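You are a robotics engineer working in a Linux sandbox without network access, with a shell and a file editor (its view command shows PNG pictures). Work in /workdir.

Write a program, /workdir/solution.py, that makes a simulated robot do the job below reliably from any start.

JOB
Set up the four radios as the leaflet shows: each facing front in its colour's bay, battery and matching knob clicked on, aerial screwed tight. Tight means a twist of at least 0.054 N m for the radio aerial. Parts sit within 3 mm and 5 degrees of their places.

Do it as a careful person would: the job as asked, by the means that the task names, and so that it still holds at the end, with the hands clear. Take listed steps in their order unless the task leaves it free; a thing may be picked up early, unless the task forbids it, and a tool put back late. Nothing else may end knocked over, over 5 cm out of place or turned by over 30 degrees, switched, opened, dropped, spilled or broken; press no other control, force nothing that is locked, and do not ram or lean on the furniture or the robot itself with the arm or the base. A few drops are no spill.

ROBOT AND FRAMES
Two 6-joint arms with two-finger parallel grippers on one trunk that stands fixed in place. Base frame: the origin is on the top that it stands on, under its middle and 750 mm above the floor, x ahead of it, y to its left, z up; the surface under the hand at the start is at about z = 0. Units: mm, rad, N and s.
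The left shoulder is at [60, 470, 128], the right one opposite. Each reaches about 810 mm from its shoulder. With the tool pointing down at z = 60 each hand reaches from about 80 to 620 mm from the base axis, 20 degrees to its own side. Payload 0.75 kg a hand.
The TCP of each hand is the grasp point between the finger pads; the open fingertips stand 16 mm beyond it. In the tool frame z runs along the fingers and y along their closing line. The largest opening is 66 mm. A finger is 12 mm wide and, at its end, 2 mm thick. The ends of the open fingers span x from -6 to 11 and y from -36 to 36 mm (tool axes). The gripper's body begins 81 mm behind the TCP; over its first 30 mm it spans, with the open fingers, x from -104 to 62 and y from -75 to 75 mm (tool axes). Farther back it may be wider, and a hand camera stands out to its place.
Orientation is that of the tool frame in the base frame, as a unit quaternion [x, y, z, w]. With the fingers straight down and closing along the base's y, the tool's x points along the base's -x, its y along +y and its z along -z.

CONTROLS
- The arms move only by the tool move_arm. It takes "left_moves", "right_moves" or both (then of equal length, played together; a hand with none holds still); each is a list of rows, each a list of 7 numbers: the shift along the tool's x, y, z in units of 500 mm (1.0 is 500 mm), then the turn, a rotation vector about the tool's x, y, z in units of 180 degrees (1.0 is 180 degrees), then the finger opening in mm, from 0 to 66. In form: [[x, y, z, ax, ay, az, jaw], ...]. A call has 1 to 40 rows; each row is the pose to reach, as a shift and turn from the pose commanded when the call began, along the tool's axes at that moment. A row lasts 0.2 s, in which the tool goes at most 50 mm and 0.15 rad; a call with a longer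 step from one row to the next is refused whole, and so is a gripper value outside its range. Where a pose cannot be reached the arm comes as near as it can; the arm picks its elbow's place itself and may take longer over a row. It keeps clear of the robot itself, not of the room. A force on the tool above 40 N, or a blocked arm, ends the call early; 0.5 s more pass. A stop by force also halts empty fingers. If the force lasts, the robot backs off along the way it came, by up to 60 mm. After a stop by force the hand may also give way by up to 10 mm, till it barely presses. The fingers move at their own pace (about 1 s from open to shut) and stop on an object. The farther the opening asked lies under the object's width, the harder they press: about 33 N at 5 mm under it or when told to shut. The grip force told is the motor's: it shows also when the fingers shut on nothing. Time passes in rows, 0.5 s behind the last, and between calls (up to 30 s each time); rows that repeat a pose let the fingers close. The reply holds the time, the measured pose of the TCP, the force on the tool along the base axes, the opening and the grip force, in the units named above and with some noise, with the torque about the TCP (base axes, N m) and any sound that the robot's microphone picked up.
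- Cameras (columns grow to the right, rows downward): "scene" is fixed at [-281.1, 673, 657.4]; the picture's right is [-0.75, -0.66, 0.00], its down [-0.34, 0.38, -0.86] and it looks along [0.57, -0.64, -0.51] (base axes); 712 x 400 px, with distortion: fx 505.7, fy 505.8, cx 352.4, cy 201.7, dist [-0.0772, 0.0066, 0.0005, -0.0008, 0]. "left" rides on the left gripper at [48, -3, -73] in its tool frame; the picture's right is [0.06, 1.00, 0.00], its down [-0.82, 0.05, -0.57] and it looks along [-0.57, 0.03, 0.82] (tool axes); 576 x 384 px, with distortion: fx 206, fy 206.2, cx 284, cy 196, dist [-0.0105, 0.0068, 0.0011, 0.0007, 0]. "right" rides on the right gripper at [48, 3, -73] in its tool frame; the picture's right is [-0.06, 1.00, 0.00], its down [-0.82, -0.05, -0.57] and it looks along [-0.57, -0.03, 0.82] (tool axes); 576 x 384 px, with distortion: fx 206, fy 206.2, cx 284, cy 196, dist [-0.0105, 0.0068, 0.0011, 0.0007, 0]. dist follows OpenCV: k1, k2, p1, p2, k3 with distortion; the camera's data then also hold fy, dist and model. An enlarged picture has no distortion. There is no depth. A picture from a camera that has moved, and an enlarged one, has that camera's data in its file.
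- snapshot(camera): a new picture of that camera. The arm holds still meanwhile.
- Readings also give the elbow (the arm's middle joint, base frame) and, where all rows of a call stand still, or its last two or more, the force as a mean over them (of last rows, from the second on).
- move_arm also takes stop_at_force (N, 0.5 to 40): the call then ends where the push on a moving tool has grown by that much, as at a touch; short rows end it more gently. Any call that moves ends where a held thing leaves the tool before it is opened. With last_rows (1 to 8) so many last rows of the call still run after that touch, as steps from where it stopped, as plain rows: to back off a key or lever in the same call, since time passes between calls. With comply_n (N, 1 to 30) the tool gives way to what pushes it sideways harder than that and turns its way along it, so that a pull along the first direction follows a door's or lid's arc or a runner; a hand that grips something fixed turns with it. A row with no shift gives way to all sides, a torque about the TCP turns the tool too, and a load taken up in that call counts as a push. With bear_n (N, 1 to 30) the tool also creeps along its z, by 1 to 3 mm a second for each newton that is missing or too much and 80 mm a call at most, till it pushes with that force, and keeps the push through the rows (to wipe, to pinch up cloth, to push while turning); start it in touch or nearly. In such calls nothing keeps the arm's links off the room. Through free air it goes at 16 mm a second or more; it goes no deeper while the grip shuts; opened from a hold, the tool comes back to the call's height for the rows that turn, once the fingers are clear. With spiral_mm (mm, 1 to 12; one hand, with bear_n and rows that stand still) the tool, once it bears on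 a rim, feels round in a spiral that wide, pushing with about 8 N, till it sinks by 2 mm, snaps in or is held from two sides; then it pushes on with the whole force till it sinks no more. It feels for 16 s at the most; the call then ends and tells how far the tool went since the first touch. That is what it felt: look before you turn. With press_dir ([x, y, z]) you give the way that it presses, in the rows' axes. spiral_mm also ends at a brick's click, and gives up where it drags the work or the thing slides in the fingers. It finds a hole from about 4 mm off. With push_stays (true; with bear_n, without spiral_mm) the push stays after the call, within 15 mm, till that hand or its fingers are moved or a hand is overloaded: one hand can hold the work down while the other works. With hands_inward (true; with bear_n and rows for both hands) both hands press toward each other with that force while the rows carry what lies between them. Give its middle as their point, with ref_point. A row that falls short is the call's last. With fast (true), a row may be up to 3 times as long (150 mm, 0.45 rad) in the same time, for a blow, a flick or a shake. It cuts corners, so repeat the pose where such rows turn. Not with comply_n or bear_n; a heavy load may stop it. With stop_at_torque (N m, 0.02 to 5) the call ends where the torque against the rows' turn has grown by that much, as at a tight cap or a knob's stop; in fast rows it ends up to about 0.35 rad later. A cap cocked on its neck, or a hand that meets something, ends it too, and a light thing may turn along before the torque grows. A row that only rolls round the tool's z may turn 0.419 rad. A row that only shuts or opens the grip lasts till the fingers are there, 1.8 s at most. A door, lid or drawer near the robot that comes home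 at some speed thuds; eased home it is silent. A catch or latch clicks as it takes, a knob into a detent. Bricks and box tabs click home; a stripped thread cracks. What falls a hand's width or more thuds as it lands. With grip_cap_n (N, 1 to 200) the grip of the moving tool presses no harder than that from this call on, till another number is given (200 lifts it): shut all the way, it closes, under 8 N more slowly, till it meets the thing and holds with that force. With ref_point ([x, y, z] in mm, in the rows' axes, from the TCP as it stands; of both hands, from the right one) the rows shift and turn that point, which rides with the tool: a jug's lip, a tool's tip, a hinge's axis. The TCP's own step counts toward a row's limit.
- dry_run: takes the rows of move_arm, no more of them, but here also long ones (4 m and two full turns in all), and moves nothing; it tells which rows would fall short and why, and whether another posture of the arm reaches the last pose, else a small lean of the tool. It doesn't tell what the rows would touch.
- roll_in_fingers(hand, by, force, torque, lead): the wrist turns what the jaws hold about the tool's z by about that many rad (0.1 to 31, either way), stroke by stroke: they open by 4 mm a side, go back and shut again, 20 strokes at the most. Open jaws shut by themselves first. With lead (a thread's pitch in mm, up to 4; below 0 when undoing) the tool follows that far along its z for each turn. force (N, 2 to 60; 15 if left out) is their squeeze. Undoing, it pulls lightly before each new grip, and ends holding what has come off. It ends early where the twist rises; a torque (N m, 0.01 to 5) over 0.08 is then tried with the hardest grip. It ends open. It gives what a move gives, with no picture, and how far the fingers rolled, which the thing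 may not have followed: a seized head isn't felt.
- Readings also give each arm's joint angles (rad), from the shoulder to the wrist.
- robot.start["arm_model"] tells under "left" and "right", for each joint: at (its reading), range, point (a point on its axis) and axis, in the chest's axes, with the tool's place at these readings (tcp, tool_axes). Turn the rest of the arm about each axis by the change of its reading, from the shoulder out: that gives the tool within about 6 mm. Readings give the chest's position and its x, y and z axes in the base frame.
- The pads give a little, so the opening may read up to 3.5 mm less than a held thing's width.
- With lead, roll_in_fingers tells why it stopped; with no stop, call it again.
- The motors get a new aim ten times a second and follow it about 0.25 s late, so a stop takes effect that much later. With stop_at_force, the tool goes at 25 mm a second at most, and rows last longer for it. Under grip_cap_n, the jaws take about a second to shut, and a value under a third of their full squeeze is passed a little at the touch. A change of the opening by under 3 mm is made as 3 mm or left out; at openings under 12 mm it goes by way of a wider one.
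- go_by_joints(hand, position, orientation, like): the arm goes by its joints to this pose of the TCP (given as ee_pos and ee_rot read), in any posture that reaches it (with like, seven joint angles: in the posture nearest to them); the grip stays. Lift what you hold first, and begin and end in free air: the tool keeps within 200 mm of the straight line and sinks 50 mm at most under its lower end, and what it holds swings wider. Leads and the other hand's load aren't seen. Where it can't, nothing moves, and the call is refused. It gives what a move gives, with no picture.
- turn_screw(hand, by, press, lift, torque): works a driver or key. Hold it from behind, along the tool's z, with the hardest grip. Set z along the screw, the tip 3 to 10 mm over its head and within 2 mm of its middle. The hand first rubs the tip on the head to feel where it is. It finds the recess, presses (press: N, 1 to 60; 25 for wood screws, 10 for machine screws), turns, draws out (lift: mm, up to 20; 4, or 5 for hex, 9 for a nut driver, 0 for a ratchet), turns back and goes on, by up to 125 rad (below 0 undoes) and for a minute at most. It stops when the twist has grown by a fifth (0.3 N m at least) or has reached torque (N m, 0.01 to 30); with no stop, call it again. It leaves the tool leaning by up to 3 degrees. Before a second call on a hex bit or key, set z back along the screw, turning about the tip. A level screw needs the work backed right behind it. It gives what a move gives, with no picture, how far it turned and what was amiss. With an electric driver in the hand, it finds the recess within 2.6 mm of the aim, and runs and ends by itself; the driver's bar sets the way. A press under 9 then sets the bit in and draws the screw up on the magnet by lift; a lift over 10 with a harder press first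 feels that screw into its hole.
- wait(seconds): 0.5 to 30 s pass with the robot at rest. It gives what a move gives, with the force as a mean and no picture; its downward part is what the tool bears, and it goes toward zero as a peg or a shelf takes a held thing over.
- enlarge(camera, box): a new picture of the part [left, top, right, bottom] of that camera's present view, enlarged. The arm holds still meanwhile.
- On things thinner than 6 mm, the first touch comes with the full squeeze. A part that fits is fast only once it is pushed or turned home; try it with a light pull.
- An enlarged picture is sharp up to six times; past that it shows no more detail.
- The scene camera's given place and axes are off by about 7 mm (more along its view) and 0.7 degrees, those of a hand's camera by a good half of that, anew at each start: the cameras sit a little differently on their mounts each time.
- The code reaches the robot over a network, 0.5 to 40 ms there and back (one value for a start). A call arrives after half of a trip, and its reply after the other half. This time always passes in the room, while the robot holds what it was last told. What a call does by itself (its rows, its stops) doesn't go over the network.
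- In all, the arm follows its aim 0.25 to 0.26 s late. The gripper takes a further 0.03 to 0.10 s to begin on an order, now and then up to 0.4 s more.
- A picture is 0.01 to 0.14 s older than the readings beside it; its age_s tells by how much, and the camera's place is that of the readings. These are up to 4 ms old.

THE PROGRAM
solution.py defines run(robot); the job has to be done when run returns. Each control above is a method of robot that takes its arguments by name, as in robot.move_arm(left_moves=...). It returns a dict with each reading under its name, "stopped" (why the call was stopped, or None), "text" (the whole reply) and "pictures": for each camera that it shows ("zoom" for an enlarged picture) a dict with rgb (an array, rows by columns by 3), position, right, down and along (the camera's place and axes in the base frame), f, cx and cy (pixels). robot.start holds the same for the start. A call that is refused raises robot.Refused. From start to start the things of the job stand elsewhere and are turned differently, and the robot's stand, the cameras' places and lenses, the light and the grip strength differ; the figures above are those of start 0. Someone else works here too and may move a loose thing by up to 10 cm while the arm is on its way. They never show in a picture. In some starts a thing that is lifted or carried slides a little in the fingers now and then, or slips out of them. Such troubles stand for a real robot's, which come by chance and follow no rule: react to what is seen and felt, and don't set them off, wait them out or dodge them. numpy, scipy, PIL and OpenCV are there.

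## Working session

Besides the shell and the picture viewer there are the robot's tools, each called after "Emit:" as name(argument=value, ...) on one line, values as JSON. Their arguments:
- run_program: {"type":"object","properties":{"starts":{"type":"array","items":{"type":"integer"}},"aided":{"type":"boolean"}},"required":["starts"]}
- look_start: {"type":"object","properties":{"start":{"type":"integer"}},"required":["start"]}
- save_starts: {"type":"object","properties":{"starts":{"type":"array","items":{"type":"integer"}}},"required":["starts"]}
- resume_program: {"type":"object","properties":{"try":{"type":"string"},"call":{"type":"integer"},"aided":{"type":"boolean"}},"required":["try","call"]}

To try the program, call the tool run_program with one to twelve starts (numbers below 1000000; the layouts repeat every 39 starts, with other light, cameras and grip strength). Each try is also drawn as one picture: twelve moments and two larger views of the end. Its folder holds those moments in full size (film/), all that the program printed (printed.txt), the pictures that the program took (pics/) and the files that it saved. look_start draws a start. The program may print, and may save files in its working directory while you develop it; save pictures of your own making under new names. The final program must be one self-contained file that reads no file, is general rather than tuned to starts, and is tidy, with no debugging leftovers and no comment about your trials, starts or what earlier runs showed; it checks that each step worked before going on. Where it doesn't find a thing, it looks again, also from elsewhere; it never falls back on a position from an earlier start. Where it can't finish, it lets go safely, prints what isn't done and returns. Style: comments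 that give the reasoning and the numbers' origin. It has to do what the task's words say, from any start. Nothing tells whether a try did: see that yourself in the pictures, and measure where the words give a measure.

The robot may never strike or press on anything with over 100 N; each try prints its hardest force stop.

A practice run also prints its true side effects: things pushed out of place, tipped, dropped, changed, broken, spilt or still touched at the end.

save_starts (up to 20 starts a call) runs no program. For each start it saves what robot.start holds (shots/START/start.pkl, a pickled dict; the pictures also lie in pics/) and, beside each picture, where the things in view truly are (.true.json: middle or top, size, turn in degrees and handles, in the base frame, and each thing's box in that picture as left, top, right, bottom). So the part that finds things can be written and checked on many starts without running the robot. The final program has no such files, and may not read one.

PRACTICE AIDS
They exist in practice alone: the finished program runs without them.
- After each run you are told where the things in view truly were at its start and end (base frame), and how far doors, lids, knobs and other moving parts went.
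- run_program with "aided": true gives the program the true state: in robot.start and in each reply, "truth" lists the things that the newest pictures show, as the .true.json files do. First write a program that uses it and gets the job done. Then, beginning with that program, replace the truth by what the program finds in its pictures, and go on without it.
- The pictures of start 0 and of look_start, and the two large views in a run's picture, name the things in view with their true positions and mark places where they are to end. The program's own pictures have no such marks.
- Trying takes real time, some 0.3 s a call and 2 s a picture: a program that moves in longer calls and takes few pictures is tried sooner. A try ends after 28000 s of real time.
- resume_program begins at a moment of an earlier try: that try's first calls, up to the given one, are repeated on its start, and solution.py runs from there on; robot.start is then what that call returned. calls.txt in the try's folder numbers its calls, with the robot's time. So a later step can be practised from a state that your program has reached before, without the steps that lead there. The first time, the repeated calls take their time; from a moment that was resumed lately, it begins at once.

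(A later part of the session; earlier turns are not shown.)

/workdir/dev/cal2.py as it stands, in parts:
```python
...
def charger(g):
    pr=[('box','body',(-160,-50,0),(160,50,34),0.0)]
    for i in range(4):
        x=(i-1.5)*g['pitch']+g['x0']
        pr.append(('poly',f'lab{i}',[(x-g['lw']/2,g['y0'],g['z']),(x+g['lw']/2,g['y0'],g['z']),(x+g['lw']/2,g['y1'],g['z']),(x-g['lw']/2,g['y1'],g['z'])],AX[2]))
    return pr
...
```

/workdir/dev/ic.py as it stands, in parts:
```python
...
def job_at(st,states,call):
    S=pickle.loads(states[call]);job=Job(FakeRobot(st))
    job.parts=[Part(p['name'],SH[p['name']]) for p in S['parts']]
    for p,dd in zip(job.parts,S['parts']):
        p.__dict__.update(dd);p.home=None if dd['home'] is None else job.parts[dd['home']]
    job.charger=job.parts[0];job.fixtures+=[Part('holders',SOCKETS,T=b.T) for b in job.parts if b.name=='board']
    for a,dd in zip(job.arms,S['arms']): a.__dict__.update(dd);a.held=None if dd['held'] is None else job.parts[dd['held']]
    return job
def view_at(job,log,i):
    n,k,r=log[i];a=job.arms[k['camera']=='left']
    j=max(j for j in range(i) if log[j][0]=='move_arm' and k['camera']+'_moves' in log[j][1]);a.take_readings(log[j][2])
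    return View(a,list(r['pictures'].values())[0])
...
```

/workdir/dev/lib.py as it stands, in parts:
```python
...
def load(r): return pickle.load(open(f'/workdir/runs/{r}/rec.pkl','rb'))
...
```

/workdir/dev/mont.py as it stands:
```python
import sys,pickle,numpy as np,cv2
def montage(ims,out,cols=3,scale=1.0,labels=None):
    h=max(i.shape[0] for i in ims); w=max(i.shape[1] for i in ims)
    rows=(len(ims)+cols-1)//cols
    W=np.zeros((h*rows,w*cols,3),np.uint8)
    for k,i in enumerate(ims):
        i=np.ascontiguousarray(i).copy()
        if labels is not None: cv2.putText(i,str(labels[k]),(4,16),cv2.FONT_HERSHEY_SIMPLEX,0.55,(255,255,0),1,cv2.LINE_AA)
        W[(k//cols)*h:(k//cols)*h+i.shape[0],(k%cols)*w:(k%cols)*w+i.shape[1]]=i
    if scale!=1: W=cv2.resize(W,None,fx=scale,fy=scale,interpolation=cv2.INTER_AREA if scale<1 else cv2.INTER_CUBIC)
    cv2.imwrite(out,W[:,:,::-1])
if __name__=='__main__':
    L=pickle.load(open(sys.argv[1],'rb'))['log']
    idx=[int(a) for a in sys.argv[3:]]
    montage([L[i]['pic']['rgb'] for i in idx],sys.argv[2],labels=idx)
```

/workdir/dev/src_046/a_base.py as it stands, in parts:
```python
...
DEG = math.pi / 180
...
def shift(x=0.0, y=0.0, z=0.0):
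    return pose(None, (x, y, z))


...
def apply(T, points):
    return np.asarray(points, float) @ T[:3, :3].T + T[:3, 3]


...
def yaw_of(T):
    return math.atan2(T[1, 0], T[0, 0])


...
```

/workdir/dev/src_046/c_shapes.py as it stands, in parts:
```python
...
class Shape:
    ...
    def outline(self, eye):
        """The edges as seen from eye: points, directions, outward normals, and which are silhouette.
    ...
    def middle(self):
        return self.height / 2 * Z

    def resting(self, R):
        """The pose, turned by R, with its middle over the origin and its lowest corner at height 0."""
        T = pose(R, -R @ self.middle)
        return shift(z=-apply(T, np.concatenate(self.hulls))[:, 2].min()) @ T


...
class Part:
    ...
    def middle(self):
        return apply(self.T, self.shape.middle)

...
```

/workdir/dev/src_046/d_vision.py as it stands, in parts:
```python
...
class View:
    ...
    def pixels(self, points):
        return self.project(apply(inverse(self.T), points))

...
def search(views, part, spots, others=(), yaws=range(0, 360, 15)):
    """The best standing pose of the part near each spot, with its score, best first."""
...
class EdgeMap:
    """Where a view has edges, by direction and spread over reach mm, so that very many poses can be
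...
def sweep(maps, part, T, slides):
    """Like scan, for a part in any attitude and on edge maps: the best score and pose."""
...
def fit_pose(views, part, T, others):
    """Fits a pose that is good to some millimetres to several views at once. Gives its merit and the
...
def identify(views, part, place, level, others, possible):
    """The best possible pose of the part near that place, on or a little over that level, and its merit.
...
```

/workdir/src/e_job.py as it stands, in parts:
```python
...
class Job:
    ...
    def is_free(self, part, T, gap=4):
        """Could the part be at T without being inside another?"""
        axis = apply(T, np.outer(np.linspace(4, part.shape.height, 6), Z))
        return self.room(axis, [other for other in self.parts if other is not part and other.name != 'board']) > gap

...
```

```bash
cd /workdir; cat > dev/rels.py <<'E'
import glob,re,numpy as np,collections
np.set_printoptions(suppress=True,linewidth=200,precision=1)
R=collections.defaultdict(list);SP=collections.defaultdict(list)
for f in sorted(glob.glob('/workdir/runs/0[34]*/log.txt')):
    kind=None;last=None;lines=open(f).read().split('\n');sp=None
    for i,l in enumerate(lines):
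        m=re.search(r'\] install (?:\w+ )?(radio|battery|knob|aerial) ',l)
        if m: kind='battery' if 'install battery' in l else 'aerial' if 'install aerial' in l else m.group(1);last=None;sp=None
        m=re.search(r'first touch: \[(.*?)\]',l)
        if m: sp=[float(v) for v in m.group(1).split(',')]
        m=re.search(r' rel \[(.*?)\]',l)
        if m:
            last=np.array(m.group(1).split(),float)
            nxt=lines[i+1]
            go=' push ' in nxt or ' roll ' in nxt or (' !! ' in nxt and ('snap' in nxt or 'torque' in nxt)) or (kind=='radio' and 'sight' in nxt and 'held' not in nxt and last[2]<3)
            if go and last[2]<21: R[kind].append((np.hypot(*last[:2]),last[2],f.split('/')[-2],l.split(']')[0],sp,nxt[-6:]))
            elif sp: SP[kind].append((np.hypot(*last[:2]),last[2],f.split('/')[-2],l.split(']')[0],sp))
            sp=None
for k,v in R.items():
    a=np.array([x[0] for x in v]);print(k,len(v),np.percentile(a,[50,90,99]))
    for x in sorted(v,key=lambda x:-x[0])[:7]: print('    %.1f %.1f'%x[:2],*x[2:])
    print('  not entered after spiral',len(SP[k]))
    for x in sorted(SP[k],key=lambda x:-x[0])[:12]: print('    %.1f %.1f'%x[:2],*x[2:])
E
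python dev/rels.py
```

```text
radio 283 [0.8 1.5 2.3]
    2.9 0.9 035_start52 [195 [-1.0, 0.1, -20.1]  -0. ]
    2.7 2.3 046_start127 [211 [2.0, 1.3, -19.4]  -0.1]
    2.3 1.1 041_start91 [200 None   0. ]
    2.3 2.3 037_start51 [174 [2.9, 1.5, -19.9]   0.1]
    2.3 1.5 037_start51 [212 [-0.7, 1.1, -21.4]   0. ]
    2.2 1.4 035_start52 [156 [0.1, 1.0, -20.6]  -0.4]
    2.1 1.1 037_start54 [168 None   0.2]
  not entered after spiral 1
    9.8 20.9 034_start6 [185 [0.2, 0.0, -2.8]
battery 277 [1.3 2.5 3.6]
    5.0 15.9 037_start55 [454 [2.6, -1.3, -5.4]  False
    4.9 17.0 041_start78 [454 [-1.3, 4.8, -14.4] snap']
    3.8 14.0 041_start78 [408 [0.4, 1.2, -20.1] snap']
    3.5 15.4 046_start119 [353 None snap']
    3.4 14.6 046_start117 [410 None snap']
    3.3 15.1 037_start42 [471 [0.4, 0.7, -5.4] snap']
    3.3 14.8 047_start157 [374 [1.3, 3.2, -20.2]  False
  not entered after spiral 9
    6.6 34.4 047_start156 [459 [1.2, 1.2, -2.1]
    5.1 35.0 047_start157 [435 [-1.0, 0.1, -1.2]
    4.2 36.0 037_start53 [335 [0.0, 0.4, -0.1]
    3.0 20.4 047_start133 [580 [0.8, 3.4, -14.9]
    1.6 33.4 047_start156 [471 [-1.1, 2.5, -0.5]
    1.6 21.3 037_start55 [451 [-1.3, 5.6, -13.2]
    1.2 22.0 046_start125 [347 [2.1, 2.7, -15.0]
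    0.5 22.3 037_start42 [318 [0.0, -5.4, -12.5]
    0.4 22.5 037_start42 [322 [-1.7, -1.9, 0.6]
knob 226 [0.8 1.8 4. ]
    8.8 3.5 047_start135 [694 [6.9, 2.0, -4.1]  False
    5.9 2.3 047_start130 [680 [-2.0, -2.5, -5.2] snap']
    4.0 -6.4 043_start78 [566 None ] True
    3.9 1.0 046_start127 [608 [1.7, -3.1, -6.0] snap']
    3.4 0.3 035_start50 [488 [0.3, 2.9, -6.7] snap']
    3.2 2.3 046_start127 [567 [0.8, -2.0, -6.4] snap']
    3.1 -3.0 035_start52 [704 [-1.3, 1.9, -7.7] snap']
  not entered after spiral 15
    6.4 9.7 046_start120 [558 [1.6, -6.9, -4.2]
    6.0 8.0 044_start93 [642 [-6.6, 0.0, -0.2]
    4.1 6.3 047_start134 [512 [-0.4, -0.5, -1.9]
    2.8 8.5 046_start127 [511 [-0.5, -1.3, -0.1]
    2.8 7.9 034_start10 [1265 [-1.9, 1.2, -0.2]
    2.0 8.0 046_start120 [632 [-0.9, -0.5, -0.2]
    1.6 8.2 041_start88 [520 [-0.8, 0.6, -0.1]
    1.5 8.4 046_start124 [622 [1.1, 1.4, 0.2]
    1.4 8.6 041_start58 [532 [0.5, 0.3, 0.0]
    1.3 8.4 047_start130 [668 [-1.0, -0.9, 0.2]
    1.2 4.7 046_start120 [585 [3.1, -0.7, -1.3]
    0.9 7.7 047_start128 [578 [1.5, -0.2, 0.1]
aerial 276 [0.7 1.5 2.7]
    4.5 2.9 037_start55 [1142 None g 32.5
    2.9 4.8 044_start97 [656 [-1.8, 1.0, -3.3] g 32.8
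    2.7 3.5 037_start54 [854 [3.2, -1.2, -3.8] g 32.5
    2.7 3.9 046_start127 [790 [-1.7, 0.4, -4.1] g 33.3
    2.5 3.7 046_start127 [870 [-2.4, 1.6, -3.9] g 32.5
    2.2 4.7 037_start46 [801 [0.0, -0.2, -1.3] g 27.4
    2.1 3.3 046_start124 [872 None g 33.4
  not entered after spiral 7
    11.0 1.3 035_start45 [1113 [1.8, 4.6, -7.1]
    2.3 6.9 044_start79 [628 [0.8, 1.0, -0.5]
    2.0 6.9 046_start127 [859 [-0.2, -0.8, 0.1]
    1.9 6.7 044_start79 [641 [0.3, 0.7, -0.6]
    0.6 5.2 035_start52 [966 [0.7, -2.2, -0.6]
    0.2 5.4 037_start46 [1130 [2.8, -0.8, -3.7]
    0.1 5.0 037_start48 [617 [-0.3, 0.1, -0.9]
```

```bash
cd /workdir; sed -n 1,184p src/c_shapes.py | sed -n 85,184p; cat dev/pv.py dev/ic.py; sed -n '/^def identify/,/^def [a-z_]*(/p' src/d_vision.py
```

```text
        way = np.where(np.abs(way) < 1e-9, 1e-9, way)
        first, hidden = 0.3 / np.linalg.norm(way, axis=1), np.zeros(len(points), bool)
        for low, high, rounding in self.boxes:
            inset = 0.6 + 0.3 * rounding - margin
            a, b = (low + inset - points) / way, (high - inset - points) / way
            hidden |= np.maximum(np.minimum(a, b).max(1), first) < np.minimum(np.maximum(a, b).min(1), 1)
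        for centre, heights, radii, rounding in self.rods:
            inset = 0.6 + 0.3 * rounding - margin
            off, flat = points[:, :2] - centre, np.sum(way[:, :2] ** 2, 1)
            middle = -np.sum(off * way[:, :2], 1) / flat
            half = np.sqrt(np.maximum(middle ** 2 - (np.sum(off ** 2, 1) - (min(radii) - inset) ** 2) / flat, 0))
            a, b = ((z - points[:, 2]) / way[:, 2] for z in (heights[0] + inset, heights[1] - inset))
            enter = np.maximum.reduce([middle - half, np.minimum(a, b), first])
            hidden |= enter < np.minimum(np.minimum(middle + half, np.maximum(a, b)), 1)
        return hidden

    def distance(self, points):
        """From each point to the nearest solid."""
        gaps = [np.maximum(low - points, points - high) for low, high, _ in self.boxes]
        gaps += [np.c_[np.linalg.norm(points[:, :2] - centre, axis=1) - max(radii),
                       np.maximum(heights[0] - points[:, 2], points[:, 2] - heights[1])]
                 for centre, heights, radii, _ in self.rods]
        return np.min([np.linalg.norm(np.maximum(g, 0), axis=1) + np.minimum(g.max(1), 0) for g in gaps], 0)

    @property
    def height(self):
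        return max(hull[:, 2].max() for hull in self.hulls)

    @property
    def middle(self):
        return self.height / 2 * Z

    def resting(self, R):
        """The pose, turned by R, with its middle over the origin and its lowest corner at height 0."""
        T = pose(R, -R @ self.middle)
        return shift(z=-apply(T, np.concatenate(self.hulls))[:, 2].min()) @ T


# All sizes were measured by fitting these shapes to enlarged pictures of the parts.
COLOURS = ('red', 'yellow', 'green', 'blue')    # the labels, from left to right as on the leaflet
BAY_X = (-117.0, -39.0, 39.0, 117.0)
BAY_Y, BAY_FLOOR, CHARGER_TOP, LABEL_Y = 14.0, 12.0, 34.0, -31.0
BOARD_TOP = 9.0
TOWER_TOP, TOWER_Y, SLEEVE_TOP = 98.0, -9.0, 42.0
STUD, SHAFT = (-12.8, TOWER_Y), (13.2, TOWER_Y)     # for the aerial and the knob
STUD_TOP, SHAFT_TOP = 104.5, 106.5

CHARGER = Shape(spacing=4.0).box((-160, -50, 0), (160, 50, CHARGER_TOP), 0.0, open_end=-1)
for x_bay in BAY_X:
    CHARGER.mark(x_bay - 26, x_bay + 26, LABEL_Y - 11, LABEL_Y + 11, CHARGER_TOP + 0.2)

RADIO = (Shape().box((-28, -20, 0), (28, 20, SLEEVE_TOP), 0.7)
         .box((-24, -19.8, SLEEVE_TOP - 4), (24, 1.7, TOWER_TOP), 2.0, open_end=-1)
         .rod(*STUD, (TOWER_TOP, STUD_TOP), (3, 3), 0.6, rims=(1,))
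         .rod(*SHAFT, (TOWER_TOP, SHAFT_TOP), (3, 3), 0.6, rims=(1,)))
BATTERY = (Shape('grey').box((-26, -8.5, 35.5), (26, 8.5, 92), 1.8)
           .box((-24, -8.5, 0), (24, 5, 38.5), 1.0, open_end=1)
           .dark_patch((0, 8.5, 66), 13 * Z, 17 * X))       # the lettering on its back
KNOB = (Shape(is_round=True, spacing=1.5).rod(0, 0, (0, 17), (8.5, 8.0), 0.8, rims=(-1, 1))
        .dark_patch((0, 0, 0), 4.5 * Y, 4.5 * X))           # the hole for the shaft
AERIAL = (Shape('black', is_round=True, spacing=1.5).rod(0, 0, (0, 30), (7, 7), 0.5, rims=(-1,))
          .rod(0, 0, (36, 62), (5.4, 4.8), 1.9, rims=(1,)))
BOARD = Shape().box((-120, -110, 0), (120, 110, BOARD_TOP), 1.5)
# On a board, each battery's holder lies so from an aerial's ring; the battery's contacts face the rings.
RING_X, RING_Y, HOLDER_HEIGHT = (-89.0, 31.0), -72.0, 13.5
HOLDERS = (('aerial', AERIAL, (0.0, 0.0)), ('battery', BATTERY, (29.0, 74.0)))
SOCKETS = Shape()
for x_ring in RING_X:
    SOCKETS.rod(x_ring, RING_Y, (0, BOARD_TOP + HOLDER_HEIGHT), (12, 12), 0.0, rims=())
    SOCKETS.box((x_ring, RING_Y + 61, 0), (x_ring + 58, RING_Y + 84, BOARD_TOP + HOLDER_HEIGHT), 0.0)
# What the hands have to keep away from besides: the feet of the arms and of the mast, the mast, which
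# leans back by 19 degrees, and the leaflet, which leans away by 30 from where the work area ends.
TABLE = np.array([(-50, -490), (435, 490)])
MAST = Shape(spacing=100).rod(0, 0, (0, 600), (25, 25), 0.0, rims=())
FEET = Shape().rod(0, 0, (0, 105), (50, 50), 0.0, rims=())
for y_foot in (-470, 470):
    FEET.rod(60, y_foot, (0, 12), (104, 104), 0.0, rims=()).rod(60, y_foot, (0, 160), (68, 68), 0.0, rims=())
LEAFLET = Shape(spacing=100).box((0, -500, 0), (100, 500, 280), 0.0)


class Part:
    """A thing in the room. While it is held, in_hand is its pose in the tool frame."""

    def __init__(self, name, shape, colour=None, T=None):
        self.name, self.shape, self.colour, self.T = name, shape, colour, T
        self.tint = colour or shape.tint
        self.in_hand = None
        self.buried = 0.0       # so much of its foot is hidden in a holder
        self.home = None        # once it is fitted: the part that carries it
        self.turned = 0.0       # an aerial's way down its thread
        self.tried = []         # arms and tool poses with which it could not be taken where it is
        self.is_done = False

    @property
    def middle(self):
        return apply(self.T, self.shape.middle)

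    def __str__(self):
        return f'{self.colour} {self.name}' if self.colour else self.name

from lib import *
run=sys.argv[1];st,log,notes=load(run);ims=[];lab=[]
for i in range(int(sys.argv[2]),int(sys.argv[3])):
    n,k,r=log[i]
    if n in sys.argv[4].split(','):
        ims.append(list(r['pictures'].values())[0]['rgb']);lab.append(str(i))
        if len(sys.argv)>5: print(i,[(t['name'][:12],*map(round,t['centre']),round(t['yaw']),t.get('tilt')) for t in r.get('truth') or [] if any(w in t['name'] for w in sys.argv[5].split(','))])
montage(ims[:9],'pics/a.png',labels=lab,scale=0.8 if len(ims)>4 else 1)
# close-view cases (true and false) from runs with IDENT lines
from lib import *
import re
def job_at(st,states,call):
    S=pickle.loads(states[call]);job=Job(FakeRobot(st))
    job.parts=[Part(p['name'],SH[p['name']]) for p in S['parts']]
    for p,dd in zip(job.parts,S['parts']):
        p.__dict__.update(dd);p.home=None if dd['home'] is None else job.parts[dd['home']]
    job.charger=job.parts[0];job.fixtures+=[Part('holders',SOCKETS,T=b.T) for b in job.parts if b.name=='board']
    for a,dd in zip(job.arms,S['arms']): a.__dict__.update(dd);a.held=None if dd['held'] is None else job.parts[dd['held']]
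    return job
def view_at(job,log,i):
    n,k,r=log[i];a=job.arms[k['camera']=='left']
    j=max(j for j in range(i) if log[j][0]=='move_arm' and k['camera']+'_moves' in log[j][1]);a.take_readings(log[j][2])
    return View(a,list(r['pictures'].values())[0])
def icases(pat):
    for d in sorted(glob.glob(f'/workdir/runs/{pat}*')):
        run=os.path.basename(d);st,log,_=load(run);states=pickle.load(open(d+'/states.pkl','rb'))[1];lost=None
        for line in open(d+'/log.txt'):
            m=re.match(r'\[(\d+)\] +MISHAP the (.*) is not where',line)
            if m:
                c=int(m.group(1))-1;job=job_at(st,states,c)
                j=max(j for j in range(c+1) if log[j][0]=='move_arm');side='left' if 'left_moves' in log[j][1] else 'right'
                lost=min((i for i,p in enumerate(job.parts) if str(p)==m.group(2)),key=lambda i:(job.parts[i].in_hand is None)*np.linalg.norm(job.parts[i].T[:2,3]-log[j][2][side+'_ee_pos'][:2]))
            m=re.match(r'\[(\d+)\] +IDENT (\d) views merit (\S+)',line)
            if m:
                c=int(m.group(1));job=job_at(st,states,c-1);idx=[i for i in range(c) if log[i][0]=='enlarge'][-int(m.group(2)):]
                V=[view_at(job,log,i) for i in idx];part=job.parts[lost]
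                if len(V)<2: continue
                A=np.zeros((3,3));b=np.zeros(3)
                for v in V:
                    r=unit(v.T[:3,:3]@np.r_[(v.size/2-v.centre)/v.focal,1]);P=np.eye(3)-np.outer(r,r);A+=P;b+=P@v.T[:3,3]
                mid=np.linalg.solve(A,b);truth=None
                for t in log[idx[0]][2]['truth']+log[idx[-1]][2]['truth']:
                    if part.name in t['name'].split()[-1] and (part.colour or '') in t['name'] and np.linalg.norm(t['centre']-mid)<45:
                        if not any(np.linalg.norm(o.middle-t['centre'])<22 for o in job.parts if o is not part and o.name==part.name): truth=t
                yield f'{run}.{c}',job,part,V,mid,truth,float(m.group(3))
def all_cases():
    import lc
    for name,job,part,far,near,t in lc.cases():
        if len(near)>1:
            job.fixtures+=[Part('holders',SOCKETS,T=b.T) for b in job.parts if b.name=='board' and len(job.fixtures)<4]
            rng=np.random.default_rng(len(name)+int(abs(t['centre'][0])));yield name,job,part,near,np.array(t['centre'])+rng.uniform(-1,1,3)*(6 if part.shape.is_round else 16),t,0
    yield from icases('031')
    for p in os.environ.get('MORE','').split(): yield from icases(p)
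if __name__=='__main__':
    for name,job,part,V,mid,t,m in all_cases(): print(name,part,len(V),mid.round(),t and (np.round(t['centre']),t['tilt']),m)
def identify(views, part, place, level, others, possible):
    """The best possible pose of the part near that place, on or a little over that level, and its merit.
    A fallen part may lean on anything, so every attitude is tried, from coarse to fine."""
    shape, step = part.shape, {'knob': 4, 'aerial': 5}.get(part.name, 8)
    coarse, fine = ([EdgeMap(view, part, others, reach) for view in views] for reach in (0.6 * step, 2.0))
    corners = np.concatenate(shape.hulls)

    def turned(T, vector):
        return T @ shift(*shape.middle) @ pose(turn(vector)) @ shift(*-shape.middle)

    def ranked(hits):
        return sorted((hit for hit in hits if possible(hit[1])), key=lambda hit: -hit[0])

    slides = np.concatenate([lattice(3 * step, step) + z * Z for z in range(0, int(level) + 17, step)])
    starts = []
    for _, T in ranked(sweep(coarse, part, shift(*place[:2]) @ shape.resting(R), slides) for R in all_round(part)):
        if len(starts) < 12 and all(np.abs(apply(T - other, corners)).max() > 2.2 * step for other in starts):
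            starts.append(T)
    slides, hits = np.concatenate([lattice(3, 3) + z * Z for z in (-3, 0, 3)]), []
    for T in starts:
        for angle in (8 * DEG, 8 * DEG, 4 * DEG):
            score, T = max((sweep(fine, part, turned(T, angle * axis), slides) for axis in (0 * X, X, -X, Y, -Y, Z, -Z)),
                           key=lambda hit: hit[0])
        hits.append((score, T))
    fits = ranked(fit_pose(views, part, T, others) for _, T in ranked(hits)[:5])
    if not fits:
        return 0.0, None
    # The outlines are nearly the same after a slide along the part, or half a turn about any of its axes.
    fits = ranked(fits + [fit_pose(views, part, fits[0][1] @ shift(z=z), others) for z in (-7, 7)])
    fits = ranked(fits + [fit_pose(views, part, turned(fits[0][1], math.pi * axis), others) for axis in (X, Y, Z)])
    merit, T = fits[0]
    return (merit + sweep(fine, part, T, np.zeros((1, 3)))[0]) / 2, T


def board_outline(views, near):
```

```bash
cd /workdir/dev; python pv.py 047_start135 707 764 enlarge,snapshot yellow | cut -c1-200; python - <<'E'
from lib import *
st,log,notes=load('047_start135')
ims=[];lab=[]
for i in range(707,764):
    n,k,r=log[i]
    if n in('snapshot','enlarge'): ims.append(list(r['pictures'].values())[0]['rgb']);lab.append(str(i)+k['camera'])
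print(len(ims));montage(ims[:4]+ims[-3:]+ims[4:6],'pics/a.png',labels=lab[:4]+lab[-3:]+lab[4:6],scale=0.9)
E
```

```text
713 [('yellow crew ', 272, -27, 66, 76, 0)]
715 [('yellow crew ', 272, -27, 66, 76, 0), ('yellow chann', 309, -19, 42, 79, 88)]
717 [('yellow crew ', 272, -27, 66, 76, 0), ('yellow chann', 309, -19, 42, 79, 88)]
719 [('yellow crew ', 272, -27, 66, 76, 0), ('yellow chann', 309, -19, 42, 79, 88)]
721 [('yellow crew ', 272, -27, 66, 76, 0), ('yellow chann', 309, -19, 42, 79, 88)]
724 [('yellow crew ', 272, -27, 66, 76, 0), ('yellow chann', 309, -19, 42, 79, 88)]
726 [('yellow crew ', 272, -27, 66, 76, 0), ('yellow chann', 309, -19, 42, 79, 88)]
728 [('yellow crew ', 272, -27, 66, 76, 0), ('yellow chann', 309, -19, 42, 79, 88)]
730 [('yellow crew ', 272, -27, 66, 76, 0), ('yellow chann', 309, -19, 42, 79, 88)]
733 [('yellow crew ', 272, -27, 66, 76, 0), ('yellow chann', 309, -19, 42, 79, 88)]
735 [('yellow crew ', 272, -27, 66, 76, 0), ('yellow chann', 309, -19, 42, 79, 88)]
737 [('yellow crew ', 272, -27, 66, 76, 0), ('yellow chann', 309, -19, 42, 79, 88)]
739 [('yellow crew ', 272, -27, 66, 76, 0), ('yellow chann', 309, -19, 42, 79, 88)]
742 [('yellow crew ', 272, -27, 66, 76, 0), ('yellow chann', 309, -19, 42, 79, 88)]
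744 [('yellow crew ', 272, -27, 66, 76, 0), ('yellow chann', 309, -19, 42, 79, 88)]
747 [('yellow crew ', 272, -27, 66, 76, 0), ('yellow chann', 309, -19, 42, 79, 88)]
749 [('yellow crew ', 272, -27, 66, 76, 0), ('yellow chann', 309, -19, 42, 79, 88)]
751 [('yellow crew ', 272, -27, 66, 76, 0), ('yellow chann', 309, -19, 42, 79, 88)]
754 [('yellow crew ', 272, -27, 66, 76, 0), ('yellow chann', 309, -19, 42, 79, 88)]
757 [('yellow crew ', 272, -27, 66, 76, 0), ('yellow chann', 309, -19, 42, 79, 88)]
759 [('yellow crew ', 272, -27, 66, 76, 0), ('yellow chann', 309, -19, 42, 79, 88)]
761 [('yellow crew ', 272, -27, 66, 76, 0), ('yellow chann', 309, -19, 42, 79, 88)]
22
```

View /workdir/pics/a.png

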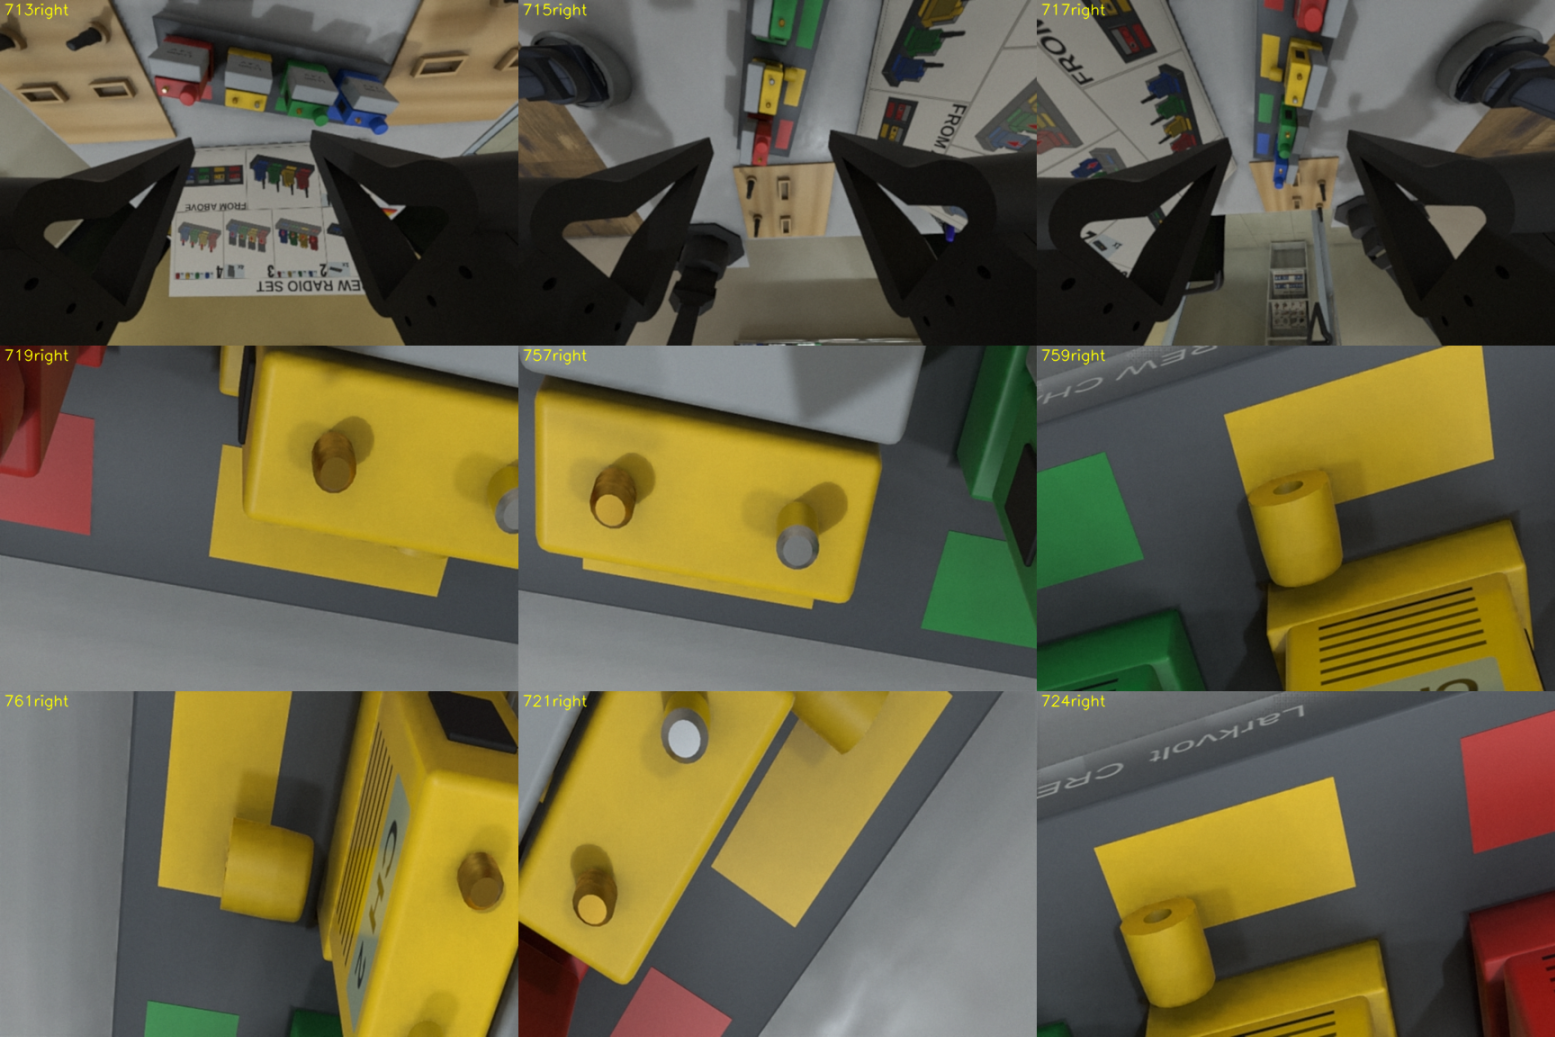

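```bash
cd /workdir; sed -n 1,330p src/d_vision.py
```

```text
# ---------------------------------------------------------------- pictures

def finger_corners(width):
    """One finger's corners in the tool frame, at its tip and well back, on the side of +y."""
    y = width / 2
    return np.array([(-2.4, y, 16), (7.6, y, 16), (-2.4, y + 2, 16), (7.6, y + 2, 16),
                     (-16, y, -65), (28, y, -65), (-16, y + 32, -65), (30, y + 32, -65)])


class View:
    """A hand camera's picture, with the joint readings at which it was taken."""

    def __init__(self, arm, picture):
        self.arm, self.width = arm, arm.width
        self.q = arm.chain.solve(camera_pose(picture) @ inverse(arm.mount), arm.q)
        self.focal = np.array([picture['f'], picture.get('fy', picture['f'])])
        self.centre = np.array([picture['cx'], picture['cy']])
        self.dist = picture.get('dist')
        image = cv2.GaussianBlur(picture['rgb'].astype(np.float32), (0, 0), 0.7)
        self.size = np.array(image.shape[1::-1])
        if arm.white is None:
            arm.white = self.table_colour(image)
        self.image = image / arm.white      # the table reads 1 in each channel, whatever the light
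        self.tints = {}
        self.update()

    @staticmethod
    def table_colour(image):
        """In an overview, the table is the brighter of the nearly colourless things above the fingers."""
        pixels = image[:len(image) // 3].reshape(-1, 3)
        pixels = pixels[pixels.min(1) >= min(0.78, np.quantile(pixels.min(1) / (pixels.max(1) + 1), 0.8))
                        * (pixels.max(1) + 1)]
        light = pixels.sum(1)
        return np.median(pixels[light >= 0.8 * np.quantile(light, 0.9)], 0).astype(np.float32)

    def update(self):
        """Takes over the arm's present calibration."""
        self.tool = self.arm.tool_at(self.q)
        self.T = self.tool @ self.arm.eye()
        mask = np.zeros(self.image.shape[:2], np.uint8)
        for side in (-1, 1):
            corners = apply(inverse(self.arm.eye()), finger_corners(self.width) * (1, side, 1))
            cv2.fillConvexPoly(mask, cv2.convexHull(self.project(corners).astype(np.int32)), 1)
        self.fingers = cv2.dilate(mask, np.ones((3 + 2 * int(self.focal[0] / 150),) * 2, np.uint8))

    def project(self, points):
        """From the camera frame to pixels."""
        xy = points[..., :2] / np.maximum(points[..., 2:], 1.0)
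        if self.dist is not None:
            k1, k2, p1, p2 = self.dist[:4]
            r2 = np.minimum(np.sum(xy * xy, -1, keepdims=True), 4.0)
            xy = xy * (1 + k1 * r2 + k2 * r2 * r2 + 2 * (xy @ (p2, p1))[..., None]) + r2 * (p2, p1)
        return self.centre + self.focal * xy

    def pixels(self, points):
        return self.project(apply(inverse(self.T), points))

    def on_level(self, pixel, z):
        """Where the line of sight through a pixel meets that height (the slight distortion left out)."""
        ray = self.T[:3, :3] @ np.r_[(pixel - self.centre) / self.focal, 1]
        return self.T[:3, 3] + ray * (z - self.T[2, 3]) / min(ray[2], -0.01)

    def shows(self, pixels, in_front=False):
        """Which pixels lie in the picture and clear of the fingers, or are known to be in front of them."""
        inside = np.all((pixels > 3) & (pixels < self.size - 4), -1)
        u, v = np.moveaxis(np.clip(pixels, 0, self.size - 1).astype(int), -1, 0)
        return inside & ((self.fingers[v, u] == 0) | in_front)

    @staticmethod
    def sample(image, pixels):
        pixels = np.ascontiguousarray(pixels, np.float32)
        return cv2.remap(image, pixels, None, cv2.INTER_LINEAR, borderMode=cv2.BORDER_REPLICATE)

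    def tint(self, name):
        """How well each pixel fits a colour, from 0 to 1. Yellow needs a high saturation to part it
        from the boards' wood, whose hue is near."""
        if name not in self.tints:
            hue, saturation, value = cv2.split(cv2.cvtColor(self.image, cv2.COLOR_RGB2HSV))
            if name == 'black':
                fit = (0.42 - value) / 0.12
            elif name == 'grey':
                fit = np.minimum((0.26 - saturation) / 0.1, (value - 0.3) / 0.1)
            else:
                middle, spread, least = {'red': (2, 18, 0.35), 'yellow': (50, 14, 0.58), 'green': (135, 45, 0.25),
                                         'blue': (222, 30, 0.33), 'wood': (33, 14, 0.18)}[name]
                off = np.abs((hue - middle + 180) % 360 - 180)
                fit = np.minimum.reduce([(spread - off) / 5, (saturation - least) / 0.1, (value - 0.15) / 0.08])
            self.tints[name] = np.clip(fit, 0, 1).astype(np.float32)
        return self.tints[name]

    def outline(self, part, T, others):
        """The edges of part, standing at T, that this picture should show, in the part's frame."""
        eye = apply(inverse(T), self.T[:3, 3])
        points, along, out, silhouette = part.shape.outline(eye)
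        world = apply(T, points)
        # Nothing between the fingers is hidden by them, but black shows only against the gap, and only in outline.
        black = part.tint == 'black'
        between = np.abs(apply(inverse(self.tool), world)[:, 1]) < self.width / 2 + (-0.5 if black else 2)
        keep = self.shows(self.pixels(world), between) & (points[:, 2] >= part.buried - 0.5) & (silhouette | (not black))
        keep[keep] = ~part.shape.hides(points[keep], eye)
        for other in others:
            if other is not part and keep.any():
                back = inverse(other.T if other.in_hand is None else self.tool @ other.in_hand)
                keep[keep] = ~other.shape.hides(apply(back, world[keep]), apply(back, self.T[:3, 3]), 0.5)
        return points[keep], along[keep], out[keep], silhouette[keep]

    def edges_near(self, pixels, normals, reach, dark=False):
        """For each pixel the offset along its normal to the likeliest edge, and that edge's contrast.
        For a dark thing, only edges count that get lighter along the normal."""
        offsets = np.arange(-reach - 1.5, reach + 1.51, 0.5)
        lines = pixels[:, None] + offsets[:, None] * normals[:, None]
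        sideways = normals[:, None, ::-1] * (1, -1)
        profile = sum(self.sample(self.image, lines + k * sideways) for k in (-1.5, 0, 1.5)) / 3
        slope = profile[:, 2:] - profile[:, :-2]
        slope = np.linalg.norm(np.maximum(slope, 0) if dark else slope, axis=2)
        before, peak, after = slope[:, :-2], slope[:, 1:-1], slope[:, 2:]
        offsets = offsets[2:-2]
        merit = np.where((peak >= before) & (peak > after), np.sqrt(peak) * np.exp(-0.5 * (offsets / reach) ** 2), 0)
        best = np.arange(len(merit)), merit.argmax(1)
        between = (before[best] - after[best]) / np.minimum(before[best] - 2 * peak[best] + after[best], -1e-9)
        return offsets[best[1]] + np.clip(between, -1, 1) / 4, np.where(merit[best] > 0, peak[best], 0)


def normals_in_picture(view, to_camera, points, along, out=None):
    """The pixels of edge points and the edges' normals there, on the side of `out` if that is given."""
    pixels = view.project(apply(to_camera, points))
    normals = unit(view.project(apply(to_camera, points + 0.2 * along)) - pixels)[:, ::-1] * (-1, 1)
    if out is not None:
        normals[np.sum(normals * (view.project(apply(to_camera, points + out)) - pixels), 1) < 0] *= -1
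    return pixels, normals


def spread(across, up, tilt, yaw):
    """Uncertainty of a part's pose, in mm and degrees."""
    return np.array([across, across, up, tilt * DEG, tilt * DEG, yaw * DEG])


class Sighting:
    """A part's pose fitted to the edges in one picture, starting from a guess that is good to within
    the first of reaches (mm). The fit is held toward `expected` by the uncertainty `doubt`."""

    def __init__(self, view, part, guess, doubt, others=(), reaches=(2.0, 1.2, 0.8, 0.5, 0.5), expected=None):
        self.view, self.part, self.T = view, part, guess
        self.support, self.count = 0.0, 0
        expected = guess if expected is None else expected
        for reach in reaches:
            points, along, out, silhouette = view.outline(part, self.T, others)
            if len(points) < 12:
                self.support = 0.0
                return
            to_camera = inverse(view.T) @ self.T
            pixels, normals = normals_in_picture(view, to_camera, points, along, out)
            scale = view.focal[0] / np.median(apply(to_camera, points)[:, 2])       # pixels per mm
            offsets, contrast = view.edges_near(pixels, normals, max(2.0, reach * scale), part.tint == 'black')
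            slopes = np.stack([np.sum((view.project(apply(to_camera, points + 0.01 * axis)) - pixels) * normals, 1)
                               for axis in (X, Y, Z)], 1) / 0.01
            J = np.c_[slopes, np.cross(points, slopes)]
            # An edge is good to a fraction of a pixel plus what the shapes lack; one that is faint,
            # or a crease in a rounded surface, counts for less.
            noise = (0.7 + 0.3 * scale) * np.where(silhouette | (part.shape is CHARGER), 1.0, 2.0)
            trust = np.clip((contrast - 0.015) / 0.04, 0, 1) / noise ** 2
            off, step = to_twist(inverse(expected) @ self.T), np.zeros(6)
            for _ in range(4):
                weights = trust / (1 + ((offsets - J @ step) / max(0.6, reach * scale / 2.5)) ** 2)
                H = J.T @ (J * weights[:, None])
                step = np.linalg.solve(H + np.diag(doubt ** -2.0), J.T @ (weights * offsets) - off / doubt ** 2)
            self.T = self.T @ from_twist(step)
            rest = offsets - J @ step
            self.support = np.mean((np.abs(rest) < max(0.9, 0.45 * scale)) & (contrast > 0.025))
        self.count = len(points)
        self.in_camera = inverse(view.T) @ self.T
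        # What this picture alone says of the pose, as six equations, none trusted beyond 0.2 mm or 0.1 degrees.
        floor = spread(0.2, 0.2, 0.1, 0.1)
        u, s, v = np.linalg.svd(J * floor * np.sqrt(weights)[:, None], full_matrices=False)
        self.rows = (s / np.hypot(1, s))[:, None] * v / floor
        self.rest = u.T @ (rest * np.sqrt(weights)) / np.hypot(1, s)

    def misfit(self, in_camera):
        return self.rows @ to_twist(inverse(self.in_camera) @ in_camera) - self.rest


def scan(views, part, T, slides, others=()):
    """Slides the part's outline over a lattice of shifts. Gives the best score and pose; the score is
    near 1 if the outline lies on edges, with the part's colour inside and not outside."""
    step = np.linalg.norm(slides[1] - slides[0])
    total, weight = np.zeros(len(slides)), 1e-6
    for view in views:
        points, along, out, silhouette = view.outline(part, T, others)
        eye = apply(inverse(T), view.T[:3, 3])
        # A view that shows little of the outline says little, or a part could be "found" behind any other.
        whole, _, _, rim = part.shape.outline(eye)
        share = min(1.0, 1.4 * silhouette.sum() / np.sum(rim & (whole[:, 2] >= part.buried - 0.5)))
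        silhouette &= ~part.shape.hides(eye + 3 * (points + 2 * out - eye), eye)    # not against itself
        pick = np.linspace(0, len(points) - 1, min(len(points), 110)).astype(int)
        if silhouette[pick].sum() < 6:
            continue
        points, along, out, silhouette = points[pick], along[pick], out[pick], silhouette[pick]
        to_camera = inverse(view.T) @ T
        _, normals = normals_in_picture(view, to_camera, points, along, out)
        gap = max(1.5, step * view.focal[0] / np.median(apply(to_camera, points)[:, 2]))
        slid = view.pixels(apply(T, points) + slides[:, None])
        inner, outer = slid - gap * normals, slid + gap * normals
        contrast = np.linalg.norm(view.sample(view.image, inner) - view.sample(view.image, outer), axis=2)
        tint = view.tint(part.tint)
        border = (view.sample(tint, inner) * (1 - 0.7 * view.sample(tint, outer)))[:, silhouette]
        total += share * (0.4 * np.minimum(contrast / 0.2, 1).mean(1) + 0.6 * border.mean(1))
        weight += share
    best = total.argmax()
    return total[best] / max(weight, 0.35 * len(views)), shift(*slides[best]) @ T


def ground_grid(middle, reach, level):
    """Points 3 mm apart, up to reach from middle along x and y."""
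    line = np.arange(-reach, reach, 3.0)
    return np.stack(np.meshgrid(middle[0] + line, middle[1] + line, [level], indexing='ij'), -1)[:, :, 0]


def tint_map(views, tint, grid, probes):
    """For each grid point, how well the views show that colour at the probes' offsets from it."""
    total, seen = 0.0, 0.0
    for view, probe in itertools.product(views, probes):
        pixels = view.pixels(grid + probe)
        shown = view.shows(pixels)
        total, seen = total + shown * view.sample(view.tint(tint), pixels), seen + shown
    return total / (seen + 0.3)


def likely_spots(views, part, grid, count):
    """Up to count grid points where all views show the part's colour along an upright line and
    something else around it."""
    height, radius = part.shape.height, 16 if part.shape.is_round else 42
    core = tint_map(views, part.tint, grid, [f * height * Z for f in (0.45, 0.65, 0.85)])
    ring = tint_map(views, part.tint, grid, [turn(Z * a * DEG) @ (radius, 0, 0.65 * height) for a in range(0, 360, 60)])
    merit = cv2.GaussianBlur(core - 0.8 * ring, (0, 0), radius / 16)
    spots = []
    while len(spots) < count and merit.max() > 0.2:
        spots.append(grid[np.unravel_index(merit.argmax(), merit.shape)])
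        merit[np.linalg.norm(grid - spots[-1], axis=2) < 0.7 * radius] = 0
    return spots


def search(views, part, spots, others=(), yaws=range(0, 360, 15)):
    """The best standing pose of the part near each spot, with its score, best first."""
    found = []
    for spot in spots:
        if part.shape.is_round:
            _, T = scan(views, part, shift(*spot), lattice(9, 1.5), others)
            found.append(scan(views, part, T, lattice(2, 1), others))
            continue
        rough = [scan(views, part, upright(*spot, yaw * DEG), lattice(15, 3), others) for yaw in yaws]
        rough.sort(key=lambda hit: -hit[0])
        found.append(max((scan(views, part, T @ upright(0, 0, 0, yaw * DEG), lattice(3, 1), others)
                          for _, T in rough[:4] for yaw in (-8, -4, 0, 4, 8)), key=lambda hit: hit[0]))
    return sorted(found, key=lambda hit: -hit[0])


class EdgeMap:
    """Where a view has edges, by direction and spread over reach mm, so that very many poses can be
    tried quickly. What the fingers and the known parts cover is left out."""

    DIRECTIONS = 12

    def __init__(self, view, part, others, reach):
        self.view = view
        covered = view.fingers.copy()
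        for other in others:
            for hull in other.shape.hulls if other is not part and other.tint else ():
                seen = apply(inverse(view.T) @ other.T, hull)
                if seen[:, 2].min() > 20:
                    cv2.fillConvexPoly(covered, cv2.convexHull(view.project(seen).astype(np.int32)), 1)
        covered[[0, -1]] = covered[:, [0, -1]] = 1
        self.open = cv2.dilate(covered, np.ones((3, 3), np.uint8)) == 0
        # A battery hardly stands out from the table, so a step of 0.075 in brightness counts in full.
        gx, gy = (cv2.Sobel(view.image, -1, *order, scale=1 / 4) for order in ((1, 0), (0, 1)))
        cos2, sin2 = (cv2.GaussianBlur(np.sum(g, 2), (0, 0), 0.8) for g in (gx * gx - gy * gy, 2 * gx * gy))
        strength = self.open * np.clip((np.hypot(cos2, sin2) ** 0.5 - 0.025) / 0.05, 0, 1)
        radius = max(1, round(reach * view.focal[0] / view.T[2, 3]))
        disc = cv2.getStructuringElement(cv2.MORPH_ELLIPSE, (2 * radius + 1,) * 2)

        def widened(image):
            return cv2.GaussianBlur(cv2.dilate(image.astype(np.float32), disc), (0, 0), radius / 2) * self.open

        self.edges = np.array([widened(strength * np.maximum(np.cos(np.arctan2(sin2, cos2) - angle), 0) ** 4)
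                               for angle in np.arange(self.DIRECTIONS) * 2 * math.pi / self.DIRECTIONS])
        self.inside = widened(view.tint(part.tint))
        self.outside = widened(1 - view.tint(part.tint) * (part.tint != 'grey'))


def sweep(maps, part, T, slides):
    """Like scan, for a part in any attitude and on edge maps: the best score and pose."""
    shape, found, shown = part.shape, 0.0, 0.0
    core = np.concatenate([hull.mean(0) + 0.6 * (hull[::len(hull) // 8] - hull.mean(0)) for hull in shape.hulls[:2]])
    for edge_map in maps:
        view = edge_map.view
        eye = apply(inverse(T), view.T[:3, 3])
        points, along, out, silhouette = shape.outline(eye)
        pick = np.flatnonzero(~shape.hides(points, eye) & (silhouette | (part.tint == 'grey')))
        pick = pick[np.linspace(0, len(pick) - 1, 48).astype(int)]
        _, normals = normals_in_picture(view, inverse(view.T) @ T, points[pick], along[pick])
        direction = np.round(np.arctan2(*normals.T[::-1]) / math.pi * EdgeMap.DIRECTIONS).astype(int) % EdgeMap.DIRECTIONS
        values, counts = [], []
        for probes, image, layer in ((points[pick], edge_map.edges, (direction,)), (core, edge_map.inside, ()),
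                                     ((points + 3 * out)[pick[::3]], edge_map.outside, ())):
            pixels = np.clip(view.pixels(apply(T, probes) + slides[:, None]) + 0.5, 0, view.size - 1).astype(int)
            where = pixels[..., 1], pixels[..., 0]
            values.append(image[layer + where].mean(1))
            counts.append(edge_map.open[where].mean(1))
        found, shown = found + np.array(values), shown + np.array(counts)
    score = np.prod(found / (shown + 0.15), 0)
    return score.max(), shift(*slides[score.argmax()]) @ T


def attitudes(part):
    """For each way in which a part may come to rest, its poses all round, over the origin."""
    tips = {'radio': (90 * X, -90 * X, 90 * Y, -90 * Y),
            'battery': (30 * X, -30 * X, 55 * X, -55 * X, 90 * X, 90 * Y, 110 * Y, 70 * Y)}.get(part.name, (90 * X,))
    return [[upright(0, 0, 0, yaw * DEG) @ part.shape.resting(turn(tip * DEG))
             for yaw in (range(0, 360, 15) if tip.any() or not part.shape.is_round else (0,))] for tip in (0 * X, *tips)]


def fit_pose(views, part, T, others):
    """Fits a pose that is good to some millimetres to several views at once. Gives its merit and the
    pose: the share of its edges that were found, and more or less for a dark patch seen or missed."""
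    doubt = spread(5, 5, 8, 8)
    for reach in (5, 4, 3, 2, 1.5, 1):
        sightings = [s for s in (Sighting(view, part, T, doubt, others, (reach,)) for view in views) if s.count]
        errors, step = [s.misfit(inverse(s.view.T) @ T) for s in sightings], np.zeros(6)
        for _ in range(5):      # a view that has caught on something else loses its say
            H, pull = np.diag(doubt ** -2.0), np.zeros(6)
```

```bash
cd /workdir/dev; cat lib.py | head -40; cat > k135.py <<'E'
from ic import *
d='/workdir/runs/047_start135';st,log,_=load('047_start135');states=pickle.load(open(d+'/states.pkl','rb'))[1]
job=job_at(st,states,761);part=[p for p in job.parts if str(p)=='yellow knob'][0]
V=[view_at(job,log,i) for i in (757,759,761)]
print(job.charger.T[:3,3],yaw_of(job.charger.T)/DEG,[ (str(p),p.middle.round()) for p in job.parts if 'yellow' in str(p)])
def possible(T): return apply(T, np.concatenate(part.shape.hulls))[:, 2].min() > -5 and job.is_free(part, T, -3)
m,T=identify(V,part,np.array([315,-20,42.]),34,job.parts,possible);print(m,apply(T,part.shape.middle),T[:3,2])
fine=[EdgeMap(v,part,job.parts,2.0) for v in V]
ims=[]
for dx in range(-6,13,3):
    ax=job.charger.T[:3,1]
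    R=np.column_stack([Z,np.cross(ax,Z),ax]);T0=shift(309+dx,-19,34)@part.shape.resting(R)
    mm,T1=fit_pose(V,part,T0,job.parts);print(dx,round(mm,2),round(sweep(fine,part,T1,np.zeros((1,3)))[0],2),apply(T1,part.shape.middle).round(1),T1[:3,2].round(2),possible(T1))
for v,i in zip(V,(757,759,761)):
    im=list(log[i][2]['pictures'].values())[0]['rgb'].copy()
    p,_,_,_=v.outline(part,T,job.parts)
    for u in v.pixels(apply(T,p)): cv2.circle(im,tuple(u.astype(int)),1,(255,0,255),-1)
    for o in job.parts:
        if o.name in('radio','charger'):
            p,_,_,_=v.outline(o,o.T,job.parts)
            for u in v.pixels(apply(o.T,p)): cv2.circle(im,tuple(u.astype(int)),1,(0,255,255),-1)
    ims.append(im)
montage(ims,'pics/a.png',scale=0.9)
E
python k135.py
```

```text
import pickle,sys,glob,os
sys.path.insert(0,'/workdir/dev')
from mont import montage
for _f in sorted(glob.glob('/workdir/src/*.py')): exec(compile(open(_f).read(),_f,'exec'))
np.set_printoptions(suppress=True,linewidth=220,precision=2)
def load(r): return pickle.load(open(f'/workdir/runs/{r}/rec.pkl','rb'))
class FakeRobot:
    def __init__(s,st): s.start=st
def draw(view,pts,col=(255,0,255),im=None,k=1):
    if im is None: im=cv2.resize(np.clip(view.image*150,0,255).astype(np.uint8),None,fx=k,fy=k,interpolation=cv2.INTER_CUBIC)
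    for u,v in pts:
        if -5<u<view.size[0]+5 and -5<v<view.size[1]+5: cv2.circle(im,(int(round(((u+.5)*k-.5)*16)),int(round(((v+.5)*k-.5)*16))),9,col,-1,cv2.LINE_AA,4)
    return im
def overlay(view,items,others=(),k=1):
    im=draw(view,[],k=k)
    for part,T in items:
        P=view.outline(part,T,others)[0];draw(view,view.pixels(apply(T,P)),im=im,k=k)
    return im
def truth_of(st,log):
    th={}
    for r in [st]+[l[2] for l in log]:
        for t in r.get('truth') or []: th.setdefault((t['name'],round(t['centre'][0]/20),round(t['centre'][1]/20)),t)
    return list(th.values())
SH=dict(radio=RADIO,battery=BATTERY,knob=KNOB,aerial=AERIAL,charger=CHARGER,board=BOARD)
def revive(st,log,n):
    arm=Arm(FakeRobot(st),n['side']);arm.cal=n['cal'];arm.white=n['white'];arm.q=n['q'];arm.width=n['width']
    v=View(arm,list(log[n['idx']][2]['pictures'].values())[0]);p=Part(n['name'],SH[n['name']],n['colour'],n['T']);p.buried=n['buried']
    O=[]
    for a,c,T,h in n['others']: o=Part(a,SH[a],c,T);o.in_hand=h;O.append(o)
    return v,p,O
[305.98   8.    -0.15] 76.11878093416696 [('yellow radio', array([283., -28.,  66.])), ('yellow knob', array([295., -18., 119.]))]
0.5689182462150355 [319.05 -19.83  40.32] [0.26 0.96 0.14]
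-6 0.32 0.0 [303.  -15.   42.5] [-0.97  0.26  0.05] False
-3 0.36 0.0 [303.  -15.1  42.9] [-0.97  0.25  0.09] False
0 0.33 0.22 [313.6 -18.4  44.3] [-0.85  0.39 -0.35] True
3 0.34 0.3 [316.6 -20.7  50.9] [-0.87  0.31 -0.37] True
6 0.31 0.25 [319.1 -21.4  59.5] [-0.95  0.31 -0.06] True
9 0.89 0.4 [319.5 -20.4  44. ] [-0.97  0.25  0.06] True
12 0.89 0.41 [319.5 -20.4  43.9] [-0.97  0.26  0.04] True
```

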